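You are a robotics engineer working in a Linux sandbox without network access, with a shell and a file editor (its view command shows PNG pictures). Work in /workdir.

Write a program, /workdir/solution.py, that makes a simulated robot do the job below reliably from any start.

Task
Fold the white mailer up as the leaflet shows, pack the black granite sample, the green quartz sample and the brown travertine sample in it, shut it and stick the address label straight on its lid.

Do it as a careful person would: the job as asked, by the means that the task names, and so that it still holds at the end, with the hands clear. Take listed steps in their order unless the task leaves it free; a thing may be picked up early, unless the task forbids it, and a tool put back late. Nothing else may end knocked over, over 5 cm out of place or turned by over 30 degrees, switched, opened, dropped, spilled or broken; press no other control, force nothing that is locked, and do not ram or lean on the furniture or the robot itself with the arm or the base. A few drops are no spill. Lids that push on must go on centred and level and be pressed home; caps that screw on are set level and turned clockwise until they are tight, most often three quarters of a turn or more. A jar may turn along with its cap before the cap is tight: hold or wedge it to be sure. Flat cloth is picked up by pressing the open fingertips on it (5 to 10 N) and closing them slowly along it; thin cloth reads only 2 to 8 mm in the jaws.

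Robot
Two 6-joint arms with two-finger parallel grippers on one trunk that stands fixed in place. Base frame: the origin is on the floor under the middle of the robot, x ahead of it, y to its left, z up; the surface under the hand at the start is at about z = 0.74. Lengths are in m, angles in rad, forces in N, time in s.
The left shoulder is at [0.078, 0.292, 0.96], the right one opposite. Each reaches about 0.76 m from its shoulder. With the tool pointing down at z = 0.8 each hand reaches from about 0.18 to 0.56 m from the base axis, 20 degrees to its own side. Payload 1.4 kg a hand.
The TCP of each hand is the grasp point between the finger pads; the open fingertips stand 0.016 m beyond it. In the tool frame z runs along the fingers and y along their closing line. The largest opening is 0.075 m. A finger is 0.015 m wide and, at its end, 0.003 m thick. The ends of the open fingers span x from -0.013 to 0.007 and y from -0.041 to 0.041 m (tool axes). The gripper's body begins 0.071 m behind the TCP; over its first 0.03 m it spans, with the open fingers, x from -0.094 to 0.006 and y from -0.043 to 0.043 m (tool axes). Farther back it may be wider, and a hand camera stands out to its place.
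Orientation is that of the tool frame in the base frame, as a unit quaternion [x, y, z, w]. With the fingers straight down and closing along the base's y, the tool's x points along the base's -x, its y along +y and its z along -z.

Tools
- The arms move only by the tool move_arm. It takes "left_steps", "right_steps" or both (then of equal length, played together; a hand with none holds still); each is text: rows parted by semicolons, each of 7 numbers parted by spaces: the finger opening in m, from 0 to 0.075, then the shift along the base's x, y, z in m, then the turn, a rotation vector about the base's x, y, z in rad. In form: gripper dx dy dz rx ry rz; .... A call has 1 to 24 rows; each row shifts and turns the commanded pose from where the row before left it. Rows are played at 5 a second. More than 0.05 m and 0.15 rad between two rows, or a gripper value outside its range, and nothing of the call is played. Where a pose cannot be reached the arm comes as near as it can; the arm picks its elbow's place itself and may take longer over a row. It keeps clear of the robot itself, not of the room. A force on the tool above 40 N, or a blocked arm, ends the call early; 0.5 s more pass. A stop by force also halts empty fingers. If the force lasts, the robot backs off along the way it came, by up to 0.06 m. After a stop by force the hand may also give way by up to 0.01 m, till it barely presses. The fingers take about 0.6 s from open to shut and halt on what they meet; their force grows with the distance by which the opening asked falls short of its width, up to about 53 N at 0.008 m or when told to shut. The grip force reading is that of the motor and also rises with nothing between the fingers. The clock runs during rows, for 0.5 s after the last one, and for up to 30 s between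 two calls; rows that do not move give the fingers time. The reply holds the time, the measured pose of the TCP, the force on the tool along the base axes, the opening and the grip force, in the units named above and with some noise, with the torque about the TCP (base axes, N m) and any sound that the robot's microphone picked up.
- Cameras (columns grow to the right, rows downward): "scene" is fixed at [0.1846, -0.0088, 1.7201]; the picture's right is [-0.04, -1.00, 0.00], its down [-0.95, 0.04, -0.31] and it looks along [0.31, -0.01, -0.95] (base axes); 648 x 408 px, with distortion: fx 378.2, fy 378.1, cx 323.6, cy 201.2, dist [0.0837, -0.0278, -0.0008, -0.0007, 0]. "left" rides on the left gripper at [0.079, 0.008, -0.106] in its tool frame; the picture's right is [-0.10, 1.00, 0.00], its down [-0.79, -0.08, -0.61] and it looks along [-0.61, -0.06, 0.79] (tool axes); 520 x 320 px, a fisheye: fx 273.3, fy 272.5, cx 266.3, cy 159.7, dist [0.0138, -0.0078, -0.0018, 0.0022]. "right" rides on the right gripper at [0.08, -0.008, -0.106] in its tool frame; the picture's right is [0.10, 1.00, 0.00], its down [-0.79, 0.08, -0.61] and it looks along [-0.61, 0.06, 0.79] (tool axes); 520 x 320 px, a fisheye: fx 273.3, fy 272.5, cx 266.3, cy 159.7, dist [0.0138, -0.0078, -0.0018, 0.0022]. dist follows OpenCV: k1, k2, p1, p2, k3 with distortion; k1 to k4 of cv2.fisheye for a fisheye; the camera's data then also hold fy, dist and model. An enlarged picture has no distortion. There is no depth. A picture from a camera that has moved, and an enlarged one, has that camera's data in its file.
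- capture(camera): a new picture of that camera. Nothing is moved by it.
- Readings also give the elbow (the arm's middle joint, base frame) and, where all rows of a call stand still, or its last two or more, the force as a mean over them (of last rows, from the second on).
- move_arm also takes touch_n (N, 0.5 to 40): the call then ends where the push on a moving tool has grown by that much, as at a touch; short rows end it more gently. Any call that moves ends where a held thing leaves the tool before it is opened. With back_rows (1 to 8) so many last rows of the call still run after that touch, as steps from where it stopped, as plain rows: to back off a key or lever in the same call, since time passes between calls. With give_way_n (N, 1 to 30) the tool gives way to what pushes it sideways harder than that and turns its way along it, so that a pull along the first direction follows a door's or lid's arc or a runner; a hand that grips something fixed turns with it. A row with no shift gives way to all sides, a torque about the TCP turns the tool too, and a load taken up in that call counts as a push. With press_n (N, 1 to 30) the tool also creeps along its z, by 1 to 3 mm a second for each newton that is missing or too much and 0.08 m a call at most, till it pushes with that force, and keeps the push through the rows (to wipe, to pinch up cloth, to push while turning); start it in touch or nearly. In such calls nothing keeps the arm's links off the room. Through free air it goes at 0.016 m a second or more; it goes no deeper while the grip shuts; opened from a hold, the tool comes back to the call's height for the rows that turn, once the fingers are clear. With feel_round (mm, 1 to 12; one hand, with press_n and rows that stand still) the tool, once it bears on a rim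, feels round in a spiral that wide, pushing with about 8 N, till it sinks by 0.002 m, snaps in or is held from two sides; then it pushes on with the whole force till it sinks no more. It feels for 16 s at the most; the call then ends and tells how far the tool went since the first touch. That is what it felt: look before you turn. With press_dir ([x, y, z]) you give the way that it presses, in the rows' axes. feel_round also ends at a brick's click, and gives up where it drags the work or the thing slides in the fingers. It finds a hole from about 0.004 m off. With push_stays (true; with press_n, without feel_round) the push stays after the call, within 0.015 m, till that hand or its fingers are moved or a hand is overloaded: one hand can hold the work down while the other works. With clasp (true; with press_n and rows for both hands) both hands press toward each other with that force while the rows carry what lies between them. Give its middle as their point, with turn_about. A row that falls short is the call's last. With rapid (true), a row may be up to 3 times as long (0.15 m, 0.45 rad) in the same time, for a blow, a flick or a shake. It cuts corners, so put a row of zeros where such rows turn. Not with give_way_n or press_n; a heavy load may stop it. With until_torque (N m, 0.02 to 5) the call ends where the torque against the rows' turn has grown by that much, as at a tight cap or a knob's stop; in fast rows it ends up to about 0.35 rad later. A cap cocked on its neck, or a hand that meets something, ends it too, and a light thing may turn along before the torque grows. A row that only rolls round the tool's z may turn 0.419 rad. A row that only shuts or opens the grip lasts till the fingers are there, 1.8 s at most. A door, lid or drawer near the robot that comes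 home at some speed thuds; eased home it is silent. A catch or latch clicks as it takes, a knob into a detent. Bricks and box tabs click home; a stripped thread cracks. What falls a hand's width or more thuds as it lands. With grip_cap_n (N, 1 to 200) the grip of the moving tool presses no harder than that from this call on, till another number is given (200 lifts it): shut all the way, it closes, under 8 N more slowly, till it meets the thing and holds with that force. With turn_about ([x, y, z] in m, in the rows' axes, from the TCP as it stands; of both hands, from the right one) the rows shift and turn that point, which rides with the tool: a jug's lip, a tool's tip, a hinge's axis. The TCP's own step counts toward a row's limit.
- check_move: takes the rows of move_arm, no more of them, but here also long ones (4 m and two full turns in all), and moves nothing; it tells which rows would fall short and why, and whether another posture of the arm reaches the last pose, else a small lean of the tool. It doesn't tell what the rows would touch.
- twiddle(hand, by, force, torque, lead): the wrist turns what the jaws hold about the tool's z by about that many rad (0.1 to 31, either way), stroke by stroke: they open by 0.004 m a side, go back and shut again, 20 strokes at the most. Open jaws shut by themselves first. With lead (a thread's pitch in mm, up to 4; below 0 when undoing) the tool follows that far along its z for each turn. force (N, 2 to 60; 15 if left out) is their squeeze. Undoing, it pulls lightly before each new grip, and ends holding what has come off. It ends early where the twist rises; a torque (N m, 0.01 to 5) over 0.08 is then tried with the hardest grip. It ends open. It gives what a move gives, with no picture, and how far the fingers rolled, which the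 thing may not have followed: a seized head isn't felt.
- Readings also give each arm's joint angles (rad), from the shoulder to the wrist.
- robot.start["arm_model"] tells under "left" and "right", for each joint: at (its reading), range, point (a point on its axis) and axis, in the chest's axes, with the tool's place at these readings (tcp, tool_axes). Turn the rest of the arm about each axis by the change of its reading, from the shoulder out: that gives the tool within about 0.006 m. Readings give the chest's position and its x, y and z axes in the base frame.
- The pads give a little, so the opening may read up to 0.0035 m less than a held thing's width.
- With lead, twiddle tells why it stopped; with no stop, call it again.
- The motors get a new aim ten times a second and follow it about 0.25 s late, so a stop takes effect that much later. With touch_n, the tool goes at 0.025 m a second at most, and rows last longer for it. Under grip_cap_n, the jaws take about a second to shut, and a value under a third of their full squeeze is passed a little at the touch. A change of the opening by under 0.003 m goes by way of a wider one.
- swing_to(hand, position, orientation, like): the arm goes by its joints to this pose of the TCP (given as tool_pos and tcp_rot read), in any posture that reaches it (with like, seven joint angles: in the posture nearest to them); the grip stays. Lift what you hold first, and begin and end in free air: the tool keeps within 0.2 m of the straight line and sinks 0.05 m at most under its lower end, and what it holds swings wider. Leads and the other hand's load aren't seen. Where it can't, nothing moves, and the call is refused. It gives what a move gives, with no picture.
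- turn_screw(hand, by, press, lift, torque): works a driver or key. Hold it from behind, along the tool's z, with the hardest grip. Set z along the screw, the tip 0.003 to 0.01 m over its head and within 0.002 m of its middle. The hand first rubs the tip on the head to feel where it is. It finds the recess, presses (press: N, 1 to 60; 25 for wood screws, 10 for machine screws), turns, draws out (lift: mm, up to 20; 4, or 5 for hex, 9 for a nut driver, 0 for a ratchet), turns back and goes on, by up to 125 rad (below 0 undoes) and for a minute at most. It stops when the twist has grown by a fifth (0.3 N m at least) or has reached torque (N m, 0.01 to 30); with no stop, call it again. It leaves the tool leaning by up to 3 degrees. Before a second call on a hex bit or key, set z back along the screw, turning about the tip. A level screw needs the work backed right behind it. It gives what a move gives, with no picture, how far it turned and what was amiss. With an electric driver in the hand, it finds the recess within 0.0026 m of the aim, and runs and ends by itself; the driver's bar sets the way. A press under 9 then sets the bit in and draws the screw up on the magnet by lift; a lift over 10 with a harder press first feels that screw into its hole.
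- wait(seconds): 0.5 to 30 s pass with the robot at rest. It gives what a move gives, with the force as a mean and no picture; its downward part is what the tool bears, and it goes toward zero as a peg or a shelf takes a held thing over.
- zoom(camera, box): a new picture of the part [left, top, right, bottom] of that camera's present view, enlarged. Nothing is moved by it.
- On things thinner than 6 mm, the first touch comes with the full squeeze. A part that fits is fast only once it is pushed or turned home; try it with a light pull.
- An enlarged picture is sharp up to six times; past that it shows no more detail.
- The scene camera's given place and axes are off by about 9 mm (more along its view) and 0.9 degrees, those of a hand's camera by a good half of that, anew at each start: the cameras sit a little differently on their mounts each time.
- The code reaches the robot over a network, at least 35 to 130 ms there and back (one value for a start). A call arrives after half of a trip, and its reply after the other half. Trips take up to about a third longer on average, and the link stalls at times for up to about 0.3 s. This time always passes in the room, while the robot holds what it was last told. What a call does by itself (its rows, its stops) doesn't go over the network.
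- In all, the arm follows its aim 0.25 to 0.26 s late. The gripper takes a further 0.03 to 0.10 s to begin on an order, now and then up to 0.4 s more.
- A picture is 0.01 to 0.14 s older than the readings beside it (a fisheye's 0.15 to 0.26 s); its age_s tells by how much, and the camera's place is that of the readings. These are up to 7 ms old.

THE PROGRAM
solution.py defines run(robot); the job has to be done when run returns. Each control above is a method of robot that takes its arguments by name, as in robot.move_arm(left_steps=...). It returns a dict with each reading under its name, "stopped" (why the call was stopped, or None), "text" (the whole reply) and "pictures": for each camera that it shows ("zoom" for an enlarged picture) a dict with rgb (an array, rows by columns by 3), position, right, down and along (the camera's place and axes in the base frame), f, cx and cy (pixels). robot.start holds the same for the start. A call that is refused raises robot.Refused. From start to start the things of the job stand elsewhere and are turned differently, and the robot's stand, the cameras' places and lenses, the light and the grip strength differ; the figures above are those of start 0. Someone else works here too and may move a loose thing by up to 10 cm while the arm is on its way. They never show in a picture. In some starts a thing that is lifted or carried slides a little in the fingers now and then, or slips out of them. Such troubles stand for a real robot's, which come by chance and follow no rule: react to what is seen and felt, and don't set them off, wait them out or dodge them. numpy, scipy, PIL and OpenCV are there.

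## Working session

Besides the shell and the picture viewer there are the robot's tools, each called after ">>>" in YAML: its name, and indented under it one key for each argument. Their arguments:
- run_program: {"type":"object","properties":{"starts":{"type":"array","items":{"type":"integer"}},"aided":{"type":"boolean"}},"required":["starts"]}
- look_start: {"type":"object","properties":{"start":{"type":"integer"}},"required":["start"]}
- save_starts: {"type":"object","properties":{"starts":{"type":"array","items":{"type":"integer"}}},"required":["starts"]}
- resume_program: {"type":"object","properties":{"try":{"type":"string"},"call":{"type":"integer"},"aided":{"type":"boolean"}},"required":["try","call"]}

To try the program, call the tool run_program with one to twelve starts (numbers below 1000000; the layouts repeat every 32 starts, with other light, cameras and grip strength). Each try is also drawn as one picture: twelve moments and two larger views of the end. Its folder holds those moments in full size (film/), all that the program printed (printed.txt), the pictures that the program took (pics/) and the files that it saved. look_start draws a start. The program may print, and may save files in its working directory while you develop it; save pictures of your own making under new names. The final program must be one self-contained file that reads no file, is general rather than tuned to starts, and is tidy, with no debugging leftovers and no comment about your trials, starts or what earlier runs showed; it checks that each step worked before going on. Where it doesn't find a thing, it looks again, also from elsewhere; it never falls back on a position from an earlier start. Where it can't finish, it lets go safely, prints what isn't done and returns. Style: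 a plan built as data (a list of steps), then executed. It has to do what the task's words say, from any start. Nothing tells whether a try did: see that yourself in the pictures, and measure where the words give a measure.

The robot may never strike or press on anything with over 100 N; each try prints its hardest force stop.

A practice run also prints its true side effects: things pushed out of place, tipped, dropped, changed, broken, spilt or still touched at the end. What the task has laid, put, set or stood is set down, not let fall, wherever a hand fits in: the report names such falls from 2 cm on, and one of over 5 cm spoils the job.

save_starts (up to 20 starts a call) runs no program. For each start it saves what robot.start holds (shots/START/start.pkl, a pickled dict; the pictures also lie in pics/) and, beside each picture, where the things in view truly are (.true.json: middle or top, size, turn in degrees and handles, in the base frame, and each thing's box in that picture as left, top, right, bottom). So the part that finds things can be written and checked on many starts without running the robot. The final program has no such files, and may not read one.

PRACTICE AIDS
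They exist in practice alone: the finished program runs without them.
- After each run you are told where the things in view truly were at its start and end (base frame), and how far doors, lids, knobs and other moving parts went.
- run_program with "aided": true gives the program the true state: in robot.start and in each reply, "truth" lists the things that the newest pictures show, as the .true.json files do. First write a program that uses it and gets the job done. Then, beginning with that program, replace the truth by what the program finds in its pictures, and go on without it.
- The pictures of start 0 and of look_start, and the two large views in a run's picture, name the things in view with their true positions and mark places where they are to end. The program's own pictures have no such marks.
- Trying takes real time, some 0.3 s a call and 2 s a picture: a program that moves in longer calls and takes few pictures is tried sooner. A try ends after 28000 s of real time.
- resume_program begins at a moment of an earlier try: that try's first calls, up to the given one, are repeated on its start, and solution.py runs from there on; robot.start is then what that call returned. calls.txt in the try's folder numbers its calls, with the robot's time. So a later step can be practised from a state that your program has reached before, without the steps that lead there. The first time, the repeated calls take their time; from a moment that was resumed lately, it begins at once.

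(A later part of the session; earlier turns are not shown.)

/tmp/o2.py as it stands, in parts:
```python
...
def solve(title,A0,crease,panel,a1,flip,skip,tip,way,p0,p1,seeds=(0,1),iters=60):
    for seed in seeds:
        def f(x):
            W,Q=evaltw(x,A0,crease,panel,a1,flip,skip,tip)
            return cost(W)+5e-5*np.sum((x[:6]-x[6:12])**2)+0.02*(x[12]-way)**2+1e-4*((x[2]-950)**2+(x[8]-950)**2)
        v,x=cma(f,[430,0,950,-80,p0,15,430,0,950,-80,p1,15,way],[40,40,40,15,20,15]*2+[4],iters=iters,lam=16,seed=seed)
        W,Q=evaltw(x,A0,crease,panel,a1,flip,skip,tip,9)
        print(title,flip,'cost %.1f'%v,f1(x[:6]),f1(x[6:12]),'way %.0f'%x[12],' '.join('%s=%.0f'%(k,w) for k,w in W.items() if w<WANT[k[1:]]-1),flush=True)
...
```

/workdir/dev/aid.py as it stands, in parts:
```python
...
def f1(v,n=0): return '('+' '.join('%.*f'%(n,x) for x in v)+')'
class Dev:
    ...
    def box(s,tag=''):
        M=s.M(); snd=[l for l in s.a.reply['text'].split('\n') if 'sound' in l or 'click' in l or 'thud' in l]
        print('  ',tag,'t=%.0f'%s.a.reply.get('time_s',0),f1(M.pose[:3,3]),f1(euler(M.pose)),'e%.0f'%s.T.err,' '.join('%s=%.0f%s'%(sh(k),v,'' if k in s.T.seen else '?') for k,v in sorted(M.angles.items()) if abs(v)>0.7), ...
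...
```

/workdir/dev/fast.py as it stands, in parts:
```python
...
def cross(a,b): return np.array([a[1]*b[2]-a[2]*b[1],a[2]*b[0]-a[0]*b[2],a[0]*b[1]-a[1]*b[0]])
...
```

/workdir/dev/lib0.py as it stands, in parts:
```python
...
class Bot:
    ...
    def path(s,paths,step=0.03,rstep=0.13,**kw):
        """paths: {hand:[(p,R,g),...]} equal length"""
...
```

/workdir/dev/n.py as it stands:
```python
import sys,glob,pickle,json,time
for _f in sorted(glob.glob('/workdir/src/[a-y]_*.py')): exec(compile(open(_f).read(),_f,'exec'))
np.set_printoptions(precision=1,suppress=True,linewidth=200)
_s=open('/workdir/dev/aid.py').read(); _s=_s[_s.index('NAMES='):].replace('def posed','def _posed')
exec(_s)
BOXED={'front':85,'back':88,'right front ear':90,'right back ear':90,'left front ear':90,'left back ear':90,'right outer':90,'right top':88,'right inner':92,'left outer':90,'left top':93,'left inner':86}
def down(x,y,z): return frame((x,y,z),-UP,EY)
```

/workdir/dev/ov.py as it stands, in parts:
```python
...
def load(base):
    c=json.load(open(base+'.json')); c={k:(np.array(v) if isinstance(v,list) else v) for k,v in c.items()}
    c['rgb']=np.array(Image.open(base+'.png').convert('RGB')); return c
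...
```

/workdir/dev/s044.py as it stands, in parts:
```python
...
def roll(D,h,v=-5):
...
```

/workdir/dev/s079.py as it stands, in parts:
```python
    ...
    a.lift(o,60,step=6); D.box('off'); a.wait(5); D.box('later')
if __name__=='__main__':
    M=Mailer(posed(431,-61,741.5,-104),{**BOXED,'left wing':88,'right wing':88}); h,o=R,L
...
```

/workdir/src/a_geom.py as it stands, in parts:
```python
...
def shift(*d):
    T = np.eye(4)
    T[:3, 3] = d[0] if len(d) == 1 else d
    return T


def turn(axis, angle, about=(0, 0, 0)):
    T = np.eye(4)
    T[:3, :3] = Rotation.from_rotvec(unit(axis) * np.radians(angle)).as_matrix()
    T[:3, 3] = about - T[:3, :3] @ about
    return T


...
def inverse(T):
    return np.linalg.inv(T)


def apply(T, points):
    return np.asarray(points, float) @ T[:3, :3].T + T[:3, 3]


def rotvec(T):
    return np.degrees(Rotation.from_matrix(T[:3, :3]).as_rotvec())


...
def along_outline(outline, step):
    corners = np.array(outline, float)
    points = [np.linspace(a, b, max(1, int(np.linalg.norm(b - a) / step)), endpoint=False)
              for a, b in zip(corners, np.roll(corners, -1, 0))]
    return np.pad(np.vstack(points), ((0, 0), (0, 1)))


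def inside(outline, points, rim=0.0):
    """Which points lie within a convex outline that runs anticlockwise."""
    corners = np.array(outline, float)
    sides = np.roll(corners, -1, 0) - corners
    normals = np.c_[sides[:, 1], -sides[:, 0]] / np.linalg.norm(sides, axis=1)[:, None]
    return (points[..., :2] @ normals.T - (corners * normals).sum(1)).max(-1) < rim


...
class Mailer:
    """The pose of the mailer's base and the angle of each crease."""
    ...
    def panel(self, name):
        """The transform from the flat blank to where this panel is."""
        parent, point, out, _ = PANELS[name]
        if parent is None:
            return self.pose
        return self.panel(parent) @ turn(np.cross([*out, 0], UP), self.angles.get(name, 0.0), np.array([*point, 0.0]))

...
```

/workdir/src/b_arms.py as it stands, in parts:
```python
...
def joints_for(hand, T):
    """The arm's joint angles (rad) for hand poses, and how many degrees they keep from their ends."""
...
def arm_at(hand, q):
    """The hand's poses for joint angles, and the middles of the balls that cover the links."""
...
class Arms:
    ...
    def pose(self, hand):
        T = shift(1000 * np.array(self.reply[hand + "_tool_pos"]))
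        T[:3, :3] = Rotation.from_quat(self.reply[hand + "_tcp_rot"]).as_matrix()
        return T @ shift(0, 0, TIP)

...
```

View /tmp/m2.png

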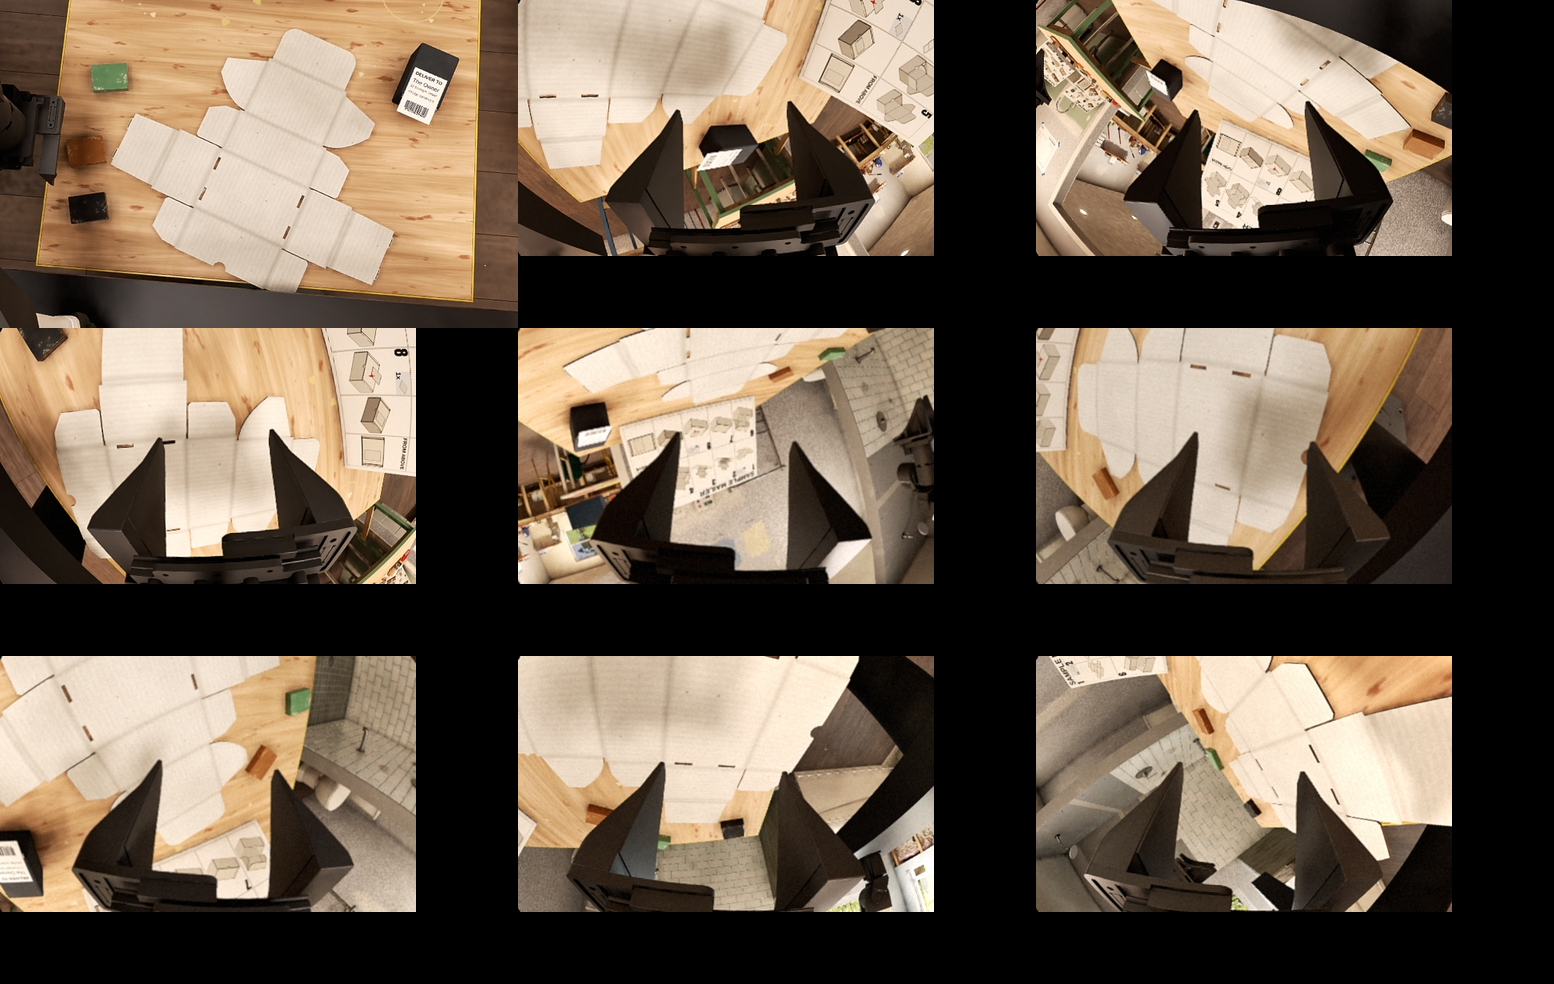

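```bash
cd /workdir && for r in 032 045 054 058 061 074 079 083; do echo $r $(ls runs/${r}_start12/pics/*.png | xargs -n1 basename | grep -v ^000 | tr '\n' ' '); done; ls runs/058_start12/pics | head -20; cat runs/058_start12/pics/$(ls runs/058_start12/pics | grep json | tail -1)| head -c 700
```

```text
032 065_scene.png 074_scene.png
045 170_scene.png 198_scene.png 209_scene.png 229_right.png
054 242_right.png 245_scene.png
058 276_scene.png 297_scene.png 302_scene.png
061 305_scene.png 353_scene.png
074 414_scene.png
079 426_scene.png
083 449_scene.png 456_right.png 461_right.png 465_right.png 480_right.png 484_zoom.png 485_zoom.png
276_scene.json
276_scene.png
297_scene.json
297_scene.png
302_scene.json
302_scene.png
{"position": [-0.0407, -0.1413, 2.0294], "right": [0.1902, -0.9817, 0.0], "down": [-0.8974, -0.1739, -0.4056], "along": [0.3982, 0.0772, -0.9141], "f": 543.2, "cx": 323.6, "cy": 201.2, "fy": 543.0, "dist": [0.0837, -0.0278, -0.0008, -0.0007, 0], "model": "radial", "age_s": 0.098}
```

```bash
cd /workdir && python3 - <<'E'
from PIL import Image
import glob
fs=['runs/045_start12/pics/170_scene.png','runs/045_start12/pics/209_scene.png','runs/058_start12/pics/276_scene.png','runs/058_start12/pics/302_scene.png','runs/061_start12/pics/353_scene.png','runs/074_start12/pics/414_scene.png']
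W=Image.new('RGB',(520*3,320*3))
for i,f in enumerate(fs):
    im=Image.open(f).convert('RGB').crop((200,110,460,270)).resize((520,320),Image.LANCZOS); W.paste(im,(520*(i%3),320*(i//3)))
for i,f in enumerate(['runs/045_start12/pics/229_right.png','runs/054_start12/pics/242_right.png','runs/083_start12/pics/461_right.png']):
    W.paste(Image.open(f).convert('RGB'),(520*i,640))
W.save('/tmp/m2.png')
E
```

```text
(no output)
```

View /tmp/m2.png

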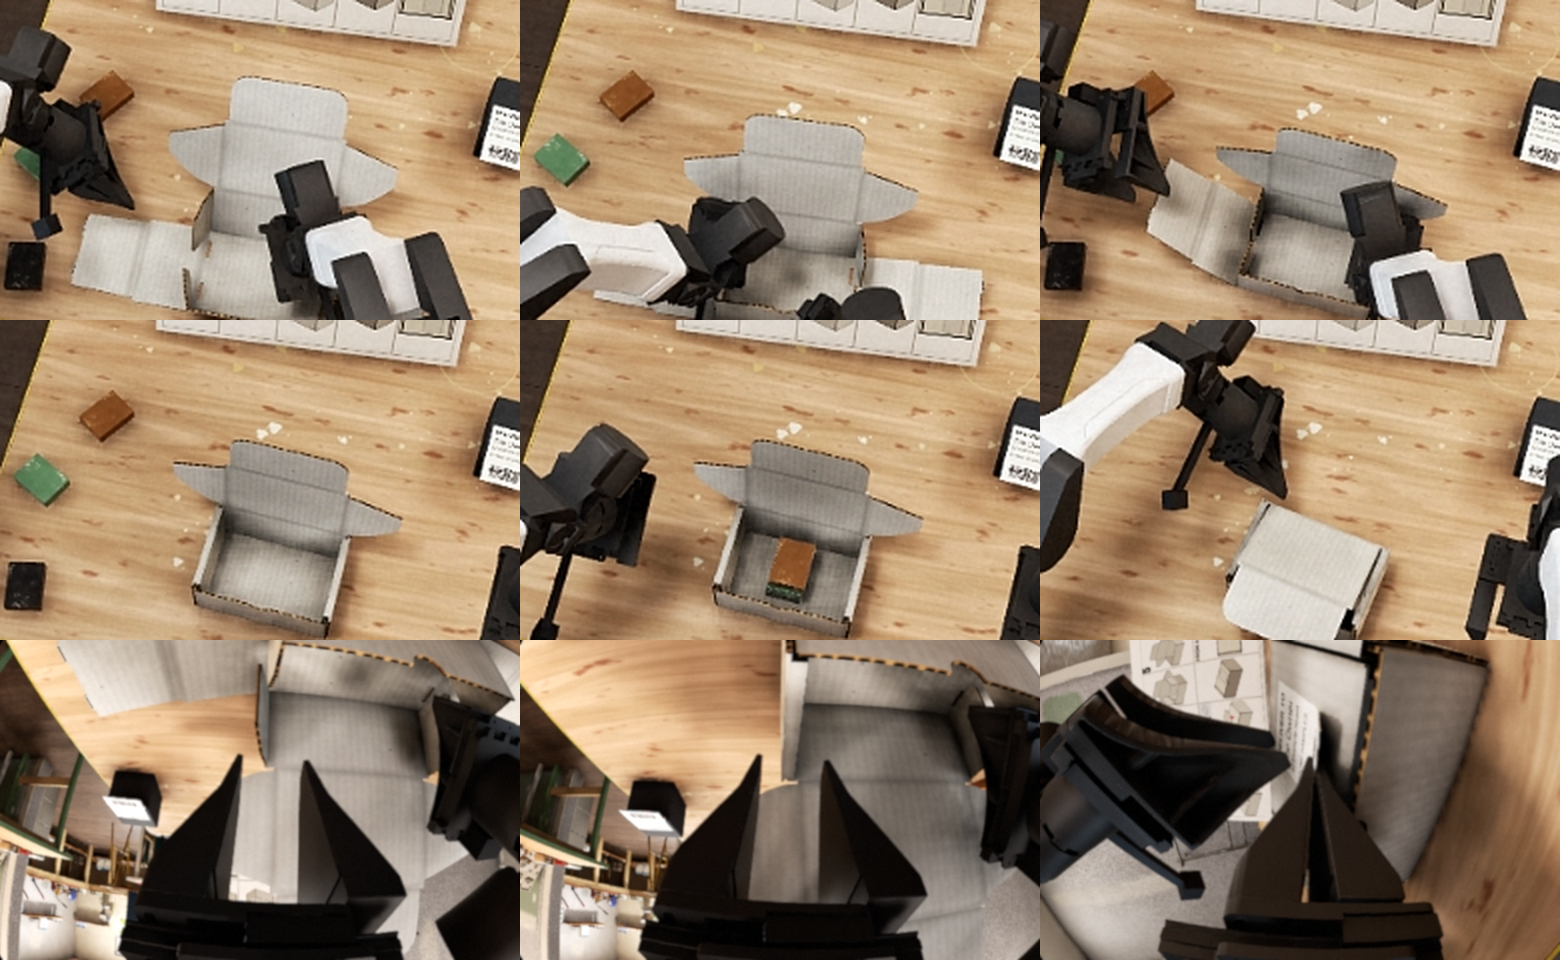

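```bash
cd /workdir && cat > src/c_eyes.py <<'E'


# ---------------------------------------------------------------- pictures

class Picture:
    """A camera's picture with its given pose."""

    def __init__(self, shot):
        self.shot = shot
        self.pose = np.eye(4)
        self.pose[:3] = np.column_stack([shot["right"], shot["down"], shot["along"], 1000 * np.array(shot["position"])])
        self.rgb = cv2.GaussianBlur(shot["rgb"].astype(np.float32), (0, 0), 0.7)
        logs = np.log(self.rgb + 12)
        self.layers = np.dstack([logs[..., 2] - logs[..., 0], logs[..., 2], self.rgb.max(2)])

    def pixels(self, points):
        """Where points appear."""
        shot, P = self.shot, apply(inverse(self.pose), points)
        k = np.r_[shot.get("dist", []), np.zeros(5)]
        if shot.get("model") == "fisheye":
            off = np.hypot(P[..., :1], P[..., 1:2]) + 1e-9
            angle = np.minimum(np.arctan2(off, P[..., 2:]), 1.4)
            xy = P[..., :2] / off * angle * np.polyval([*k[3::-1], 1], angle ** 2)
        else:
            xy = P[..., :2] / np.maximum(P[..., 2:], 1)
            square = np.minimum((xy ** 2).sum(-1, keepdims=True), 2)
            xy = xy * (np.polyval([k[4], k[1], k[0], 1], square) + 2 * xy @ k[[3, 2], None]) + square * k[[3, 2]]
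        return xy * (shot["f"], shot.get("fy", shot["f"])) + (shot["cx"], shot["cy"])

    def shows(self, pixels, rim=3):
        return ((pixels > rim) & (pixels < np.array(self.rgb.shape[1::-1]) - 1 - rim)).all(-1)

    def sample(self, image, pixels):
        return cv2.remap(image, pixels.astype(np.float32), None, cv2.INTER_LINEAR, borderMode=cv2.BORDER_REPLICATE)

    def edges_near(self, pixels, normals, reach, plain):
        """For each pixel the offsets along its normal and the strengths of the likeliest edges of a white face.

        A `plain` edge leads to something darker or more coloured, any other to more white card.
        """
        span = int(min(reach.max(), 60)) + 3
        offsets = np.arange(-span, span + 1.0)
        lines = pixels[:, None] + offsets[:, None] * normals[:, None]
        along = normals[:, None, ::-1] * (1, -1)
        tint, light, top = np.moveaxis(np.mean([self.sample(self.layers, lines + t * along) for t in (-3, -1, 1, 3)], 0), -1, 0)
        drop = lambda values: np.roll(values, 1, 1) - np.roll(values, -1, 1)
        white = np.clip((np.roll(tint, 2, 1) - self.whiteness() + 0.32) / 0.12, 0, 1) * (np.roll(top, 2, 1) > 70)
        step = np.where(plain[:, None], np.maximum(drop(tint) / 0.1, 0) + np.maximum(drop(light) / 0.4, 0), np.abs(drop(light)) / 0.2)
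        before, after = np.roll(step, 1, 1), np.roll(step, -1, 1)
        peaks = (step >= before) & (step > after) & (np.abs(offsets) <= np.minimum(reach, span - 3)[:, None])
        beside_black = np.minimum(np.roll(top, -3, 1), np.roll(top, -6, 1)) < 60
        strength = peaks * white * step ** 2 / (0.25 + step ** 2) * np.where(beside_black, 0.3, 1) * self.shows(lines)
        best = np.argsort(-strength, 1)[:, :5]
        exact = offsets + (after - before) / np.maximum(2 * (2 * step - before - after), 1e-6)
        return np.take_along_axis(exact, best, 1), np.take_along_axis(strength, best, 1)

    def whiteness(self):
        """The tint that white things have in this picture."""
        bright = self.layers[(self.rgb[..., 2] >= np.percentile(self.rgb[..., 2], 85))]
        return min(np.median(bright[:, 0]), -0.05)


def match(gains, offsets, strengths, noise, start, tries):
    """The unknowns (a priori standard normal) that lay most model edges on edges found, and each edge's weight."""
    spread = np.linalg.norm(gains, axis=1)
    z = start + np.random.default_rng(0).normal(size=(tries, len(start))) * np.linspace(0, 1.2, tries)[:, None]
    for share in (0.6, 0.4, 0.3, 0.2, 0.12, 0.07, 0.04, 0.02, 0, 0):
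        width = noise + share * np.minimum(spread, np.abs(offsets).max() / 3)
        likely = strengths * np.exp(-0.5 * ((offsets - ((z - start) @ gains.T)[..., None]) / width[:, None]) ** 2)
        total = likely.sum(-1) + 1e-9
        weights = total / (total + 0.15) / (width ** 2 * 8)
        aims = (likely * offsets).sum(-1) / total + gains @ start
        weighted = gains.T * weights[:, None]
        z = np.linalg.solve(weighted @ gains + np.eye(len(start)), weighted @ aims[..., None])[..., 0]
    best = np.argmax(np.log(1 + total / 0.15).sum(1) / 8 - (z ** 2).sum(1) / 2)
    return z[best], weights[best], total[best]


def rim_of(name):
    """Points on a panel's rim, the way out at each, and the crease that it lies on, if any."""
    outline = np.array(PANELS[name][3], float)
    points = along_outline(outline, 4)
    sides = np.roll(points, -1, 0) - points
    points, out = points + sides / 2, np.cross(sides, UP) / np.linalg.norm(sides, axis=1)[:, None]
    creases = np.full(len(points), "", object)
    for other, (parent, _, _, around) in PANELS.items():
        if name == parent or other == PANELS[name][0]:
            creases[inside(around, points + out, 0)] = other if name == parent else name
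    u, v = np.abs(points[:, :2]).T
    plain = ~((name == "front") & (u < 12) & (v > 125)) & ~((u > 236) & (v > 17) & (v < 39))
    return points[plain], out[plain], creases[plain]


RIMS = {name: rim_of(name) for name in PANELS}


def card_before(panels, eye, points):
    """How far before each point the line of sight first meets a panel; -inf where it meets none."""
    first = np.full(len(points), -np.inf)
    for name, T in panels.items():
        a, b = apply(inverse(T), eye), apply(inverse(T), points)
        share = a[2] / (a[2] - b[:, 2] + 1e-9)
        hit = (share > 0) & inside(PANELS[name][3], a + share[:, None] * (b - a))
        first = np.where(hit, np.maximum(first, (1 - share) * np.linalg.norm(b - a, axis=1)), first)
    return first


def mailer_edges(box, eye):
    """The edges of the faces that can be seen: points, directions, ways out, whether plain, and panel names."""
    panels = {name: box.panel(name) for name in PANELS}
    found = []
    for name, (points, out, creases) in RIMS.items():
        T = panels[name]
        sight = apply(inverse(T), eye) - points
        sight /= np.linalg.norm(sight, axis=1)[:, None]
        face = np.sign(sight[0, 2])
        keep = (np.abs(sight[:, 2]) > 0.06) & np.array([not crease or box.angles.get(crease, 0) > 35 for crease in creases])
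        cut = (creases == "") & ((sight * out).sum(1) > 0.25)
        found.append((apply(T, points + face * UP * CARD / 2)[keep], (np.cross(UP, out) @ T[:3, :3].T)[keep], (out @ T[:3, :3].T)[keep],
                      cut[keep], ((creases != "") & (face > 0))[keep], np.full(keep.sum(), name, object)))
    points, ways, out, cut, hollow, names = (np.concatenate(part) for part in zip(*found))
    across = np.cross(points - eye, ways)
    across *= (np.sign((across * out).sum(1)) / np.linalg.norm(across, axis=1))[:, None]
    beyond = card_before(panels, eye, points + 5 * across)
    seen = (card_before(panels, eye, points) < 3) & (beyond < 10) & ~(hollow & np.isfinite(beyond))
    plain = cut | ~np.isfinite(beyond)
    seen &= plain | (np.abs(beyond) > 4)
    return points[seen], ways[seen], across[seen], plain[seen], names[seen]
E
cat > dev/cal.py <<'E'
import sys; sys.path.insert(0,'/workdir/dev')
from n import *
def draw(p,P,w=None,k=2):
    im=cv2.resize(p.shot['rgb'],None,fx=k,fy=k,interpolation=cv2.INTER_CUBIC)[...,::-1].copy()
    for i,q in enumerate(p.pixels(P)): cv2.circle(im,tuple(int(x) for x in (q+.5)*k),1,(0,160,0) if w is None or w[i]>.3 else (255,0,255),-1)
    return im
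def fitcam(p,M,sd=(10,10,10,4,4,4),about=None):
    T0=p.pose.copy(); z=np.zeros(6); sd=np.array(sd,float); about=T0[:3,3] if about is None else about
    for rnd,(tries,k) in enumerate(((80,2.5),(20,1),(1,.3),(1,.1))):
        x=z*sd; p.pose=shift(x[:3])@turn(x[3:]+1e-9,np.linalg.norm(x[3:]),about)@T0
        P,W,A,plain,names=mailer_edges(M,p.pose[:3,3]); q=p.pixels(P); ok=p.shows(q)&(p.sample(p.layers,p.pixels(P-3*A)[None])[0,:,2]>70)
        P,W,A,plain,q=P[ok],W[ok],A[ok],plain[ok],q[ok]
        t=p.pixels(P+W*.1)-q; n=t[:,::-1]*(1,-1); n/=np.linalg.norm(n,axis=1)[:,None]; g=((p.pixels(P+A*.1)-q)*n).sum(1)*10; n*=np.sign(g)[:,None]; g=np.abs(g)[:,None]*A
        J=-np.c_[g,np.radians(1)*np.cross(P-about,g)]*sd
        off,st=p.edges_near(q,n,4+k*np.linalg.norm(J,axis=1),plain); noise=np.hypot(.7,.5*np.linalg.norm(g,axis=1))
        z,w,tot=match(J,off,st,noise,z,tries)
    x=z*sd; p.pose=shift(x[:3])@turn(x[3:]+1e-9,np.linalg.norm(x[3:]),about)@T0
    C=np.linalg.inv((J.T*w)@J+np.eye(6))*np.outer(sd,sd)
    return x,C,P,tot,T0
if __name__=='__main__':
    res=[]
    for s in (0,2,7):
        d=pickle.load(open(f'/workdir/runs/085_start{s}/data.pkl','rb')); M=Mailer(d['M']); ims=[]
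        for sh_ in d['shots']:
            p=Picture(sh_['pic']); h=sh_['tag']; t0=time.time()
            if h in SIDE:
                r=sh_['read']; H=shift(1000*np.array(r[h+'_tool_pos'])); H[:3,:3]=Rotation.from_quat(r[h+'_tcp_rot']).as_matrix(); H=H@shift(0,0,TIP)
                x,C,P,tot,T0=fitcam(p,M,(8,8,8,3,3,3),H[:3,3]); q=joints_for(h,H)[0]
                print(s,h[0],'q',f1(np.degrees(q)),'d',f1(x[:3],1),'rot tool',f1(H[:3,:3].T@x[3:],1),'sd',f1(np.sqrt(np.diag(C)),1),len(P),'%.2f'%np.mean(tot>.3))
                res.append(dict(s=s,h=h,H=H,x=x,C=C,q=q,ok=np.mean(tot>.3),n=len(P),T0=T0)); ims.append(draw(p,P,tot,1))
            else:
                x,C,P,tot,T0=fitcam(p,M,(10,10,14,1,1,1)); print(s,h,f1(x,1),f1(np.sqrt(np.diag(C)),1),len(P),'%.2f'%np.mean(tot>.3),'%.2fs'%(time.time()-t0)); cv2.imwrite(f'/tmp/{h}{s}.png',draw(p,P,tot))
        cv2.imwrite(f'/tmp/c{s}.png',np.vstack([np.hstack(ims[i:i+4]) for i in range(0,24,4)]))
    pickle.dump(res,open('/tmp/cal.pkl','wb'))
E
python3 dev/cal.py
```

```text
0 scene (-7.8 -1.7 2.4 -0.7 0.3 -1.5) (6.5 7.7 3.7 0.4 0.4 0.2) 454 0.90 0.08s
0 zoom (-6.7 -1.2 4.9 -0.7 0.4 -1.5) (4.6 6.2 2.4 0.3 0.3 0.1) 454 0.88 0.08s
0 l q (-59 28 106 -3 45 50) d (-3.1 -0.2 -5.2) rot tool (1.2 -0.8 0.6) sd (1.7 2.2 1.6 0.6 0.3 0.3) 202 0.98
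0 l q (-16 15 129 -14 -26 34) d (-2.3 1.9 1.0) rot tool (0.9 -0.6 0.0) sd (1.3 1.0 0.9 0.2 0.1 0.2) 354 0.96
0 l q (-42 23 131 -28 15 76) d (-2.1 0.8 -1.0) rot tool (0.9 -1.1 0.0) sd (0.6 0.7 0.6 0.2 0.1 0.1) 329 0.94
0 l q (-11 45 75 47 -49 -57) d (-1.7 2.6 1.1) rot tool (1.2 0.1 0.1) sd (0.9 0.9 0.7 0.2 0.3 0.1) 289 0.92
0 l q (-19 21 130 -27 -39 -59) d (-2.9 3.8 -0.1) rot tool (0.9 -0.2 -0.0) sd (1.3 1.5 1.4 0.3 0.3 0.3) 231 0.92
0 l q (-22 20 125 -4 -39 -89) d (-1.0 4.6 0.3) rot tool (1.1 -0.0 0.1) sd (0.8 1.2 0.9 0.3 0.3 0.1) 323 0.94
0 l q (-24 14 114 33 -35 -23) d (0.3 2.8 0.1) rot tool (1.1 -0.4 -0.6) sd (0.6 0.9 0.9 0.2 0.2 0.1) 412 0.92
0 l q (-47 15 129 -16 37 58) d (-1.3 -0.1 -2.0) rot tool (0.9 -0.9 0.0) sd (0.7 0.8 0.8 0.2 0.2 0.1) 375 0.82
0 l q (-54 10 115 26 22 -47) d (-1.4 2.1 -2.2) rot tool (0.9 0.1 -0.0) sd (0.7 1.3 0.8 0.2 0.1 0.2) 449 0.96
0 l q (-46 -2 134 5 27 37) d (-3.5 -1.9 -1.8) rot tool (1.4 -0.9 -0.3) sd (0.7 0.8 0.9 0.2 0.2 0.1) 438 0.85
0 l q (-53 0 144 -22 12 -101) d (-2.5 2.6 -3.3) rot tool (0.5 0.2 0.5) sd (0.5 1.4 1.0 0.2 0.2 0.2) 381 0.80
0 l q (-16 9 128 5 -27 -53) d (-2.5 2.1 1.8) rot tool (1.1 -0.1 -0.1) sd (0.7 0.8 1.3 0.2 0.3 0.1) 318 0.97
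0 r q (31 46 67 66 22 -53) d (-1.8 1.6 -9.1) rot tool (2.2 3.2 -1.8) sd (1.9 1.1 0.8 0.3 0.4 0.4) 231 0.83
0 r q (9 12 148 -28 37 -93) d (3.5 7.2 -10.5) rot tool (-0.9 3.3 -1.3) sd (0.5 0.6 0.6 0.1 0.1 0.1) 334 0.89
0 r q (36 22 114 4 -27 -38) d (1.9 2.7 -4.4) rot tool (1.8 1.7 -1.6) sd (0.8 1.0 1.0 0.3 0.2 0.2) 216 0.95
0 r q (21 49 66 69 8 -17) d (-0.2 5.4 -9.1) rot tool (3.0 0.8 -1.9) sd (0.5 0.5 0.7 0.2 0.2 0.1) 282 0.96
0 r q (36 32 97 43 9 108) d (8.9 2.0 -11.4) rot tool (-1.8 -2.6 -2.0) sd (0.6 1.2 0.6 0.3 0.2 0.2) 303 0.93
0 r q (42 15 106 37 9 25) d (5.0 6.6 -9.5) rot tool (2.3 -1.1 -1.4) sd (0.5 1.4 0.9 0.2 0.2 0.2) 384 0.96
0 r q (14 45 70 46 26 -36) d (-2.6 8.1 -9.2) rot tool (2.1 2.4 -1.4) sd (0.9 0.7 0.8 0.2 0.2 0.2) 307 0.94
0 r q (16 29 138 -47 15 82) d (11.0 5.8 -1.3) rot tool (-0.3 -2.1 -1.5) sd (0.7 1.6 1.6 0.3 0.4 0.3) 193 0.87
0 r q (35 12 138 -20 20 2) d (5.5 8.1 -5.5) rot tool (2.5 0.1 -1.0) sd (0.6 1.7 0.5 0.2 0.1 0.3) 301 0.97
0 r q (3 43 76 66 52 -74) d (-7.0 8.0 -10.5) rot tool (0.4 3.7 -2.0) sd (0.8 0.8 0.5 0.1 0.1 0.2) 348 0.91
0 r q (63 18 136 -22 -44 -14) d (5.5 3.6 -2.1) rot tool (1.9 0.6 -1.6) sd (0.5 2.1 1.3 0.3 0.2 0.3) 274 0.95
0 r q (44 19 125 -8 -30 -65) d (1.6 1.0 -3.7) rot tool (1.4 2.5 -1.3) sd (0.6 0.8 0.7 0.2 0.2 0.1) 277 0.97
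2 scene (-0.4 -3.1 2.6 -0.6 0.3 -0.2) (7.2 8.0 3.0 0.4 0.4 0.1) 426 0.95 0.07s
2 zoom (2.7 -3.4 4.0 -0.5 0.4 -0.2) (5.6 6.9 2.0 0.4 0.3 0.1) 426 0.96 0.07s
2 l q (-39 14 113 18 5 43) d (-4.3 14.6 -7.9) rot tool (1.1 4.3 -1.1) sd (1.6 1.4 1.0 0.4 0.3 0.3) 220 1.00
2 l q (-37 -43 159 20 -4 -47) d (-0.3 7.8 -11.9) rot tool (-3.7 1.6 -1.5) sd (1.0 1.3 1.1 0.2 0.2 0.2) 379 0.94
2 l q (-36 12 115 38 17 68) d (-1.5 13.3 1.1) rot tool (2.2 3.3 -0.7) sd (0.7 0.8 0.7 0.3 0.2 0.1) 321 0.82
2 l q (-10 3 124 55 -13 -12) d (-3.1 1.2 3.1) rot tool (-2.1 3.0 -1.9) sd (0.7 0.8 1.1 0.2 0.2 0.1) 411 0.99
2 l q (2 33 99 51 -48 -18) d (-1.0 -0.9 3.2) rot tool (-2.3 2.2 -3.9) sd (0.8 0.6 0.8 0.2 0.3 0.1) 280 0.91
2 l q (-17 21 115 18 -35 -62) d (-0.6 2.9 -4.7) rot tool (-3.4 0.4 -3.6) sd (1.0 1.8 0.9 0.4 0.4 0.3) 201 0.90
2 l q (-26 5 128 4 -13 36) d (-5.0 12.7 -11.0) rot tool (0.5 4.5 -2.5) sd (1.6 1.2 1.1 0.3 0.2 0.3) 248 1.00
2 l q (-44 25 86 54 4 23) d (-2.1 14.3 -1.0) rot tool (-0.4 4.3 -1.1) sd (1.2 1.2 0.6 0.3 0.3 0.2) 280 0.94
2 l q (14 -15 146 35 -50 3) d (-4.4 -3.8 -2.9) rot tool (-1.1 2.9 -4.2) sd (0.9 0.8 1.4 0.2 0.2 0.2) 376 0.96
2 l q (-16 6 126 16 -58 2) d (-1.2 5.9 -7.9) rot tool (-1.9 2.6 -4.4) sd (1.7 2.5 1.6 0.4 0.3 0.4) 167 0.98
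2 l q (-8 16 101 57 -31 68) d (-6.7 7.0 -2.1) rot tool (2.0 3.0 -3.4) sd (1.0 0.8 0.9 0.2 0.2 0.2) 359 0.92
2 l q (-16 -5 138 21 4 -45) d (-4.6 1.8 -4.3) rot tool (-3.1 2.1 -1.2) sd (0.8 1.1 1.0 0.2 0.3 0.2) 268 0.99
2 r q (32 28 124 -10 37 110) d (1.1 -1.1 -1.7) rot tool (-1.2 -1.5 -2.3) sd (1.5 1.7 0.9 0.5 0.5 0.1) 129 0.98
2 r q (56 27 92 37 27 -6) d (-1.1 9.8 1.0) rot tool (1.9 -1.5 -1.6) sd (1.8 2.4 1.4 0.5 0.4 0.4) 187 0.97
2 r q (37 19 100 40 6 108) d (1.8 0.9 -0.2) rot tool (-1.4 -1.5 -1.5) sd (1.1 1.3 0.6 0.4 0.3 0.1) 267 0.92
2 r q (28 42 95 11 53 35) d (0.6 7.1 1.4) rot tool (1.1 -1.9 -2.1) sd (1.3 1.5 1.4 0.4 0.6 0.3) 128 0.93
2 r q (51 -2 127 34 4 91) d (5.4 3.7 -0.2) rot tool (-1.0 -2.1 -1.5) sd (0.6 1.0 1.4 0.2 0.3 0.1) 365 0.94
2 r q (51 32 78 60 -10 -38) d (-6.4 12.0 -2.6) rot tool (2.3 -1.4 -0.6) sd (1.7 1.1 0.8 0.3 0.3 0.2) 279 0.93
2 r q (42 50 71 32 32 13) d (0.2 7.9 0.6) rot tool (1.4 -1.9 -2.1) sd (1.2 1.1 0.9 0.4 0.4 0.3) 170 0.98
2 r q (58 14 124 1 -23 107) d (1.2 -1.0 4.6) rot tool (-1.2 -1.4 -1.1) sd (1.2 2.0 1.1 0.4 0.2 0.3) 224 0.98
2 r q (21 34 91 41 45 24) d (3.1 5.5 -1.4) rot tool (1.0 -2.4 -2.1) sd (0.9 0.9 1.7 0.3 0.4 0.2) 226 0.96
2 r q (47 -26 163 -6 -13 86) d (1.8 1.0 8.4) rot tool (-1.0 -1.6 -0.8) sd (0.9 1.3 1.8 0.3 0.3 0.2) 248 0.95
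2 r q (41 14 115 17 24 69) d (2.4 4.0 0.5) rot tool (-0.5 -2.5 -1.9) sd (0.8 1.5 1.2 0.3 0.3 0.2) 276 0.93
2 r q (22 30 108 20 43 52) d (3.1 4.1 -0.1) rot tool (0.3 -2.4 -1.9) sd (0.8 0.9 1.8 0.4 0.4 0.1) 201 0.94
7 scene (5.1 0.3 -11.2 -0.4 0.5 0.3) (5.6 7.1 3.8 0.4 0.3 0.1) 454 0.97 0.07s
7 zoom (7.1 2.6 -9.1 -0.5 0.6 0.3) (4.3 5.8 2.8 0.3 0.2 0.1) 454 1.00 0.08s
7 l q (-26 -16 139 20 8 -21) d (-10.5 5.1 10.8) rot tool (-0.0 -2.1 -1.5) sd (1.3 1.3 1.3 0.2 0.2 0.2) 366 0.94
7 l q (-19 -4 158 -31 -36 -92) d (-15.7 7.8 5.5) rot tool (0.7 -0.4 -0.2) sd (0.5 1.0 0.9 0.2 0.2 0.1) 381 0.91
7 l q (-50 15 128 11 37 1) d (-10.7 1.7 13.4) rot tool (-1.0 -1.8 -2.5) sd (0.4 0.8 0.5 0.2 0.1 0.1) 353 0.96
7 l q (-31 -36 168 -12 -22 82) d (-4.9 8.3 15.5) rot tool (-2.1 -0.2 -0.6) sd (1.7 1.2 2.1 0.5 0.5 0.2) 203 0.90
7 l q (-54 15 112 35 17 -4) d (-4.2 3.7 12.0) rot tool (-1.0 -1.9 -1.8) sd (0.5 1.5 0.9 0.2 0.2 0.2) 349 0.88
7 l q (-33 14 115 15 -2 -107) d (-15.8 1.1 9.4) rot tool (1.2 -0.1 -0.9) sd (1.0 1.4 0.7 0.3 0.2 0.2) 278 0.92
7 l q (-33 14 135 -27 26 42) d (-13.9 4.9 15.5) rot tool (-1.7 -1.3 -2.2) sd (0.8 0.6 1.0 0.2 0.2 0.2) 302 0.96
7 l q (-30 38 78 66 -12 -37) d (-2.4 5.4 8.3) rot tool (0.3 -2.2 -0.6) sd (0.7 1.1 0.7 0.3 0.2 0.1) 258 0.93
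7 l q (-26 27 101 46 -25 27) d (4.2 8.0 7.4) rot tool (-1.8 -1.5 -1.0) sd (0.5 0.7 0.6 0.2 0.1 0.1) 324 0.94
7 l q (-16 6 115 27 -17 -2) d (-5.4 9.6 9.3) rot tool (-0.6 -1.8 -0.6) sd (1.4 1.6 1.8 0.3 0.3 0.3) 277 0.97
7 l q (-41 22 102 55 10 -85) d (-8.5 -2.6 11.2) rot tool (1.4 -0.8 -1.9) sd (0.6 1.2 0.9 0.2 0.2 0.2) 350 0.95
7 l q (-5 13 135 24 -57 10) d (-2.6 12.5 0.2) rot tool (-1.2 -1.0 0.1) sd (0.5 0.7 0.7 0.1 0.1 0.1) 424 0.84
7 r q (37 -31 159 -4 1 30) d (1.5 -6.6 -11.3) rot tool (0.4 2.2 -1.6) sd (1.8 1.9 1.4 0.2 0.2 0.3) 356 0.85
7 r q (62 26 102 47 -23 -46) d (8.1 -10.2 -6.9) rot tool (-2.0 1.1 -1.5) sd (0.6 0.9 0.8 0.3 0.2 0.1) 290 0.94
7 r q (30 44 62 58 26 40) d (-2.7 -8.1 -6.4) rot tool (0.4 1.8 -0.4) sd (0.8 1.6 0.9 0.4 0.2 0.2) 279 0.94
7 r q (14 17 105 52 42 -27) d (1.7 -3.7 -3.4) rot tool (-1.0 0.7 0.3) sd (0.9 1.0 1.1 0.2 0.2 0.2) 397 0.88
7 r q (32 38 71 45 -8 10) d (-0.6 -8.9 -7.3) rot tool (-0.5 2.3 -1.5) sd (1.5 1.5 1.6 0.4 0.3 0.3) 235 0.96
7 r q (50 30 94 42 -7 99) d (-2.1 -12.5 -9.9) rot tool (2.2 0.6 -1.5) sd (0.5 1.1 0.7 0.2 0.2 0.2) 331 0.95
7 r q (70 23 110 21 -45 -39) d (10.9 -8.3 -9.2) rot tool (-1.7 1.3 -2.9) sd (0.7 1.9 1.5 0.5 0.2 0.2) 274 0.92
7 r q (28 37 71 57 1 -55) d (3.3 -6.2 -6.5) rot tool (-1.7 0.3 -0.9) sd (0.7 0.6 0.7 0.2 0.2 0.1) 339 0.92
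7 r q (3 46 90 34 62 -10) d (-0.9 -3.7 0.4) rot tool (-0.6 0.1 -0.1) sd (1.2 0.8 1.3 0.2 0.2 0.3) 272 0.90
7 r q (40 23 133 -21 -31 -57) d (8.3 -7.2 -5.0) rot tool (-1.7 0.0 -2.4) sd (0.5 0.5 0.7 0.2 0.2 0.1) 302 0.86
7 r q (64 12 116 8 -30 28) d (6.2 -11.5 -14.6) rot tool (0.5 2.2 -2.8) sd (1.0 2.3 1.1 0.3 0.2 0.3) 276 0.94
7 r q (50 -1 142 -13 -20 100) d (-1.1 -4.7 -15.1) rot tool (1.9 0.9 -3.0) sd (0.7 2.2 1.4 0.3 0.3 0.3) 263 0.93
```

```bash
cd /workdir && cat > dev/cal2.py <<'E'
import sys; sys.path.insert(0,'/workdir/dev')
from n import *
res=pickle.load(open('/tmp/cal.pkl','rb'))
def twists(h,q):
    T=arm_at(h,q)[0]; out=[]
    for j in range(6):
        T2=arm_at(h,q+1e-5*np.eye(6)[j])[0]; out.append(np.r_[(T2-T)[:3,3],rotvec(T2@inverse(T))]/np.degrees(1e-5))
    return np.array(out).T
def torques(h,q):
    def U(q):
        T,l=arm_at(h,q); return (0.9*apply(T,(-30,0,-120))[2]+0.4*l[0,2]+0.45*l[3,2]+1.0*l[7,2]+1.2*l[11,2])*9.81e-3
    return np.array([(U(q+1e-5*e)-U(q))/1e-5 for e in np.eye(6)])
def design(r,terms):
    H,q,h=r['H'],r['q'],r['h']; W=twists(h,q); R_=H[:3,:3]; c=r['T0'][:3,3]-H[:3,3]; cols=[];sd=[]
    cols+=list(W.T); sd+=[1.5]*6
    for e in R_.T: cols.append(np.r_[e,0,0,0]); sd.append(3)
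    for e in R_.T: cols.append(np.r_[np.radians(1)*np.cross(e,-c),e]); sd.append(.5)
    tau=torques(h,q)
    if 'flex' in terms:
        for j in range(1,6): cols.append(W[:,j]*tau[j]); sd.append((0,.2,.2,.5,.5,.5)[j])
    if 'play' in terms:
        for j in range(1,6): cols.append(W[:,j]*np.tanh(tau[j]/.05)); sd.append(.4)
    if 'scale' in terms:
        for j in range(6): cols.append(W[:,j]*(q[j]-np.radians((0,15,110,15,0,0))[j])); sd.append(.6)
    if 'harm' in terms:
        for j in range(6):
            for f in (np.sin,np.cos): cols.append(W[:,j]*f(q[j])); sd.append(.6)
    if 'base' in terms:
        for e in np.eye(3): cols.append(np.r_[e,0,0,0]); sd.append(1)
        for e in np.eye(3): cols.append(np.r_[np.radians(1)*np.cross(e,H[:3,3]-SHOULDER[h]),e]); sd.append(.3)
    return np.array(cols).T*sd,np.array(sd)
if __name__=='__main__':
  for terms in ([],['flex'],['play'],['scale'],['harm'],['base'],['flex','play','base']):
    allr=[];print(terms)
    for s in (0,2,7):
        for h in SIDE:
            rs=[r for r in res if r['s']==s and r['h']==h]; As=[design(r,terms)[0] for r in rs]; sd=design(rs[0],terms)[1]
            Ws=[np.linalg.inv(r['C']+np.diag([.5,.5,.5,.15,.15,.15])**2) for r in rs]
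            def sol(idx): return np.linalg.solve(sum(As[i].T@Ws[i]@As[i] for i in idx)+np.eye(len(sd)),sum(As[i].T@Ws[i]@rs[i]['x'] for i in idx))
            z=sol(range(12)); loo=np.array([rs[i]['x']-As[i]@sol([k for k in range(12) if k!=i]) for i in range(12)]); allr.append(loo)
            if terms in ([],['flex'],['play']): print(' ',s,h[0],f1((z*sd)[:6],1),f1((z*sd)[6:12],1),f1((z*sd)[12:],2),'loo',f1(np.sqrt((loo**2).mean(0)),1))
    print('   all',f1(np.sqrt((np.vstack(allr)**2).mean(0)),2))
E
python3 dev/cal2.py
```

```text
[]
  0 l (0.4 0.3 0.2 -0.4 -1.0 0.3) (1.0 1.4 -2.2 0.6 -0.6 -0.1) () loo (1.2 1.1 1.4 0.2 0.2 0.2)
  0 r (1.0 0.2 0.0 -0.6 -3.3 -0.4) (-2.1 4.4 7.5 -0.4 0.4 -0.3) () loo (1.6 1.9 0.8 0.3 0.4 0.3)
  2 l (0.4 1.5 -2.1 3.9 1.3 -1.2) (1.6 -2.7 -0.9 -0.4 0.8 0.0) () loo (3.1 3.3 4.1 0.3 0.3 0.2)
  2 r (0.8 -0.1 1.0 -2.2 -1.1 -0.4) (-1.3 4.1 -0.4 0.3 -1.2 -0.3) () loo (2.1 1.8 1.4 0.4 0.3 0.3)
  7 l (-0.5 -1.1 1.8 -2.5 0.3 -1.3) (3.5 4.9 -13.0 -0.7 -0.3 -0.4) () loo (1.3 1.0 2.1 0.3 0.2 0.3)
  7 r (-1.2 0.1 0.0 1.5 1.6 -2.2) (-0.9 -3.4 5.1 0.3 0.5 -0.1) () loo (1.9 2.2 2.6 0.5 0.4 0.4)
   all (1.99 2.02 2.32 0.32 0.33 0.30)
['flex']
  0 l (0.4 0.2 -0.5 -0.3 -1.0 0.3) (0.8 1.3 -2.1 0.6 -0.5 -0.1) (-0.02 -0.15 0.11 -0.23 -0.10) loo (1.1 1.1 1.9 0.3 0.3 0.2)
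  0 r (1.1 -0.1 -0.3 -0.7 -3.3 -0.3) (-1.9 4.3 9.0 -0.4 0.4 -0.3) (0.00 -0.08 -0.52 -0.59 0.32) loo (1.8 1.7 0.8 0.3 0.3 0.3)
  2 l (0.2 1.8 -2.4 3.8 1.7 -1.4) (2.5 -1.8 0.7 0.0 0.7 -0.0) (0.06 -0.00 -1.15 0.13 0.48) loo (2.2 3.1 2.9 0.4 0.5 0.2)
  2 r (0.8 -0.9 0.9 -2.3 -1.0 -0.4) (-1.7 4.1 1.0 0.3 -1.1 -0.3) (-0.04 -0.07 -0.26 -0.56 -0.40) loo (2.1 1.8 1.5 0.4 0.3 0.3)
  7 l (-0.5 -2.0 1.6 -2.4 0.4 -1.4) (3.5 4.9 -12.3 -0.6 -0.3 -0.4) (-0.09 -0.05 -0.30 -0.32 -0.24) loo (1.0 0.9 1.2 0.3 0.2 0.3)
  7 r (-1.2 0.5 -0.8 1.5 1.6 -2.2) (-0.8 -3.1 4.8 0.2 0.4 -0.1) (0.03 -0.16 0.20 -0.13 0.18) loo (2.1 2.2 2.7 0.5 0.4 0.4)
   all (1.78 1.95 1.97 0.36 0.35 0.29)
['play']
  0 l (0.4 0.1 0.4 -0.3 -1.0 0.3) (0.8 1.3 -1.5 0.6 -0.5 -0.1) (-0.01 -0.03 0.02 -0.16 -0.01) loo (1.3 1.1 1.4 0.3 0.3 0.2)
  0 r (1.0 -0.1 0.1 -0.6 -3.3 -0.3) (-2.0 4.4 9.0 -0.4 0.5 -0.3) (0.01 -0.01 -0.26 -0.22 0.21) loo (1.8 1.7 0.7 0.3 0.2 0.3)
  2 l (0.3 1.9 -2.0 3.6 1.4 -1.3) (1.7 -1.9 -0.1 -0.4 0.8 -0.0) (0.54 0.14 -0.58 0.12 0.18) loo (2.7 3.1 3.7 0.3 0.4 0.2)
  2 r (0.8 -0.2 1.0 -2.1 -1.0 -0.1) (-0.9 4.2 0.1 0.3 -1.3 -0.3) (0.01 -0.07 0.15 -0.06 -0.46) loo (2.0 1.9 1.5 0.4 0.3 0.3)
  7 l (-0.5 -1.0 1.6 -2.4 0.3 -1.3) (3.8 4.9 -13.0 -0.7 -0.4 -0.4) (0.07 -0.11 0.04 -0.01 -0.16) loo (1.3 1.1 2.1 0.3 0.2 0.3)
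  7 r (-1.3 -0.2 0.2 1.5 1.7 -2.3) (-0.9 -3.4 6.1 0.3 0.6 -0.1) (0.01 -0.01 -0.04 -0.28 0.06) loo (2.0 2.0 2.6 0.4 0.5 0.3)
   all (1.91 1.93 2.22 0.34 0.34 0.27)
['scale']
   all (1.62 1.64 1.98 0.37 0.38 0.35)
['harm']
   all (1.64 1.65 2.06 0.37 0.37 0.38)
['base']
   all (1.40 1.34 1.20 0.23 0.25 0.26)
['flex', 'play', 'base']
   all (1.33 1.33 1.24 0.24 0.26 0.23)
```

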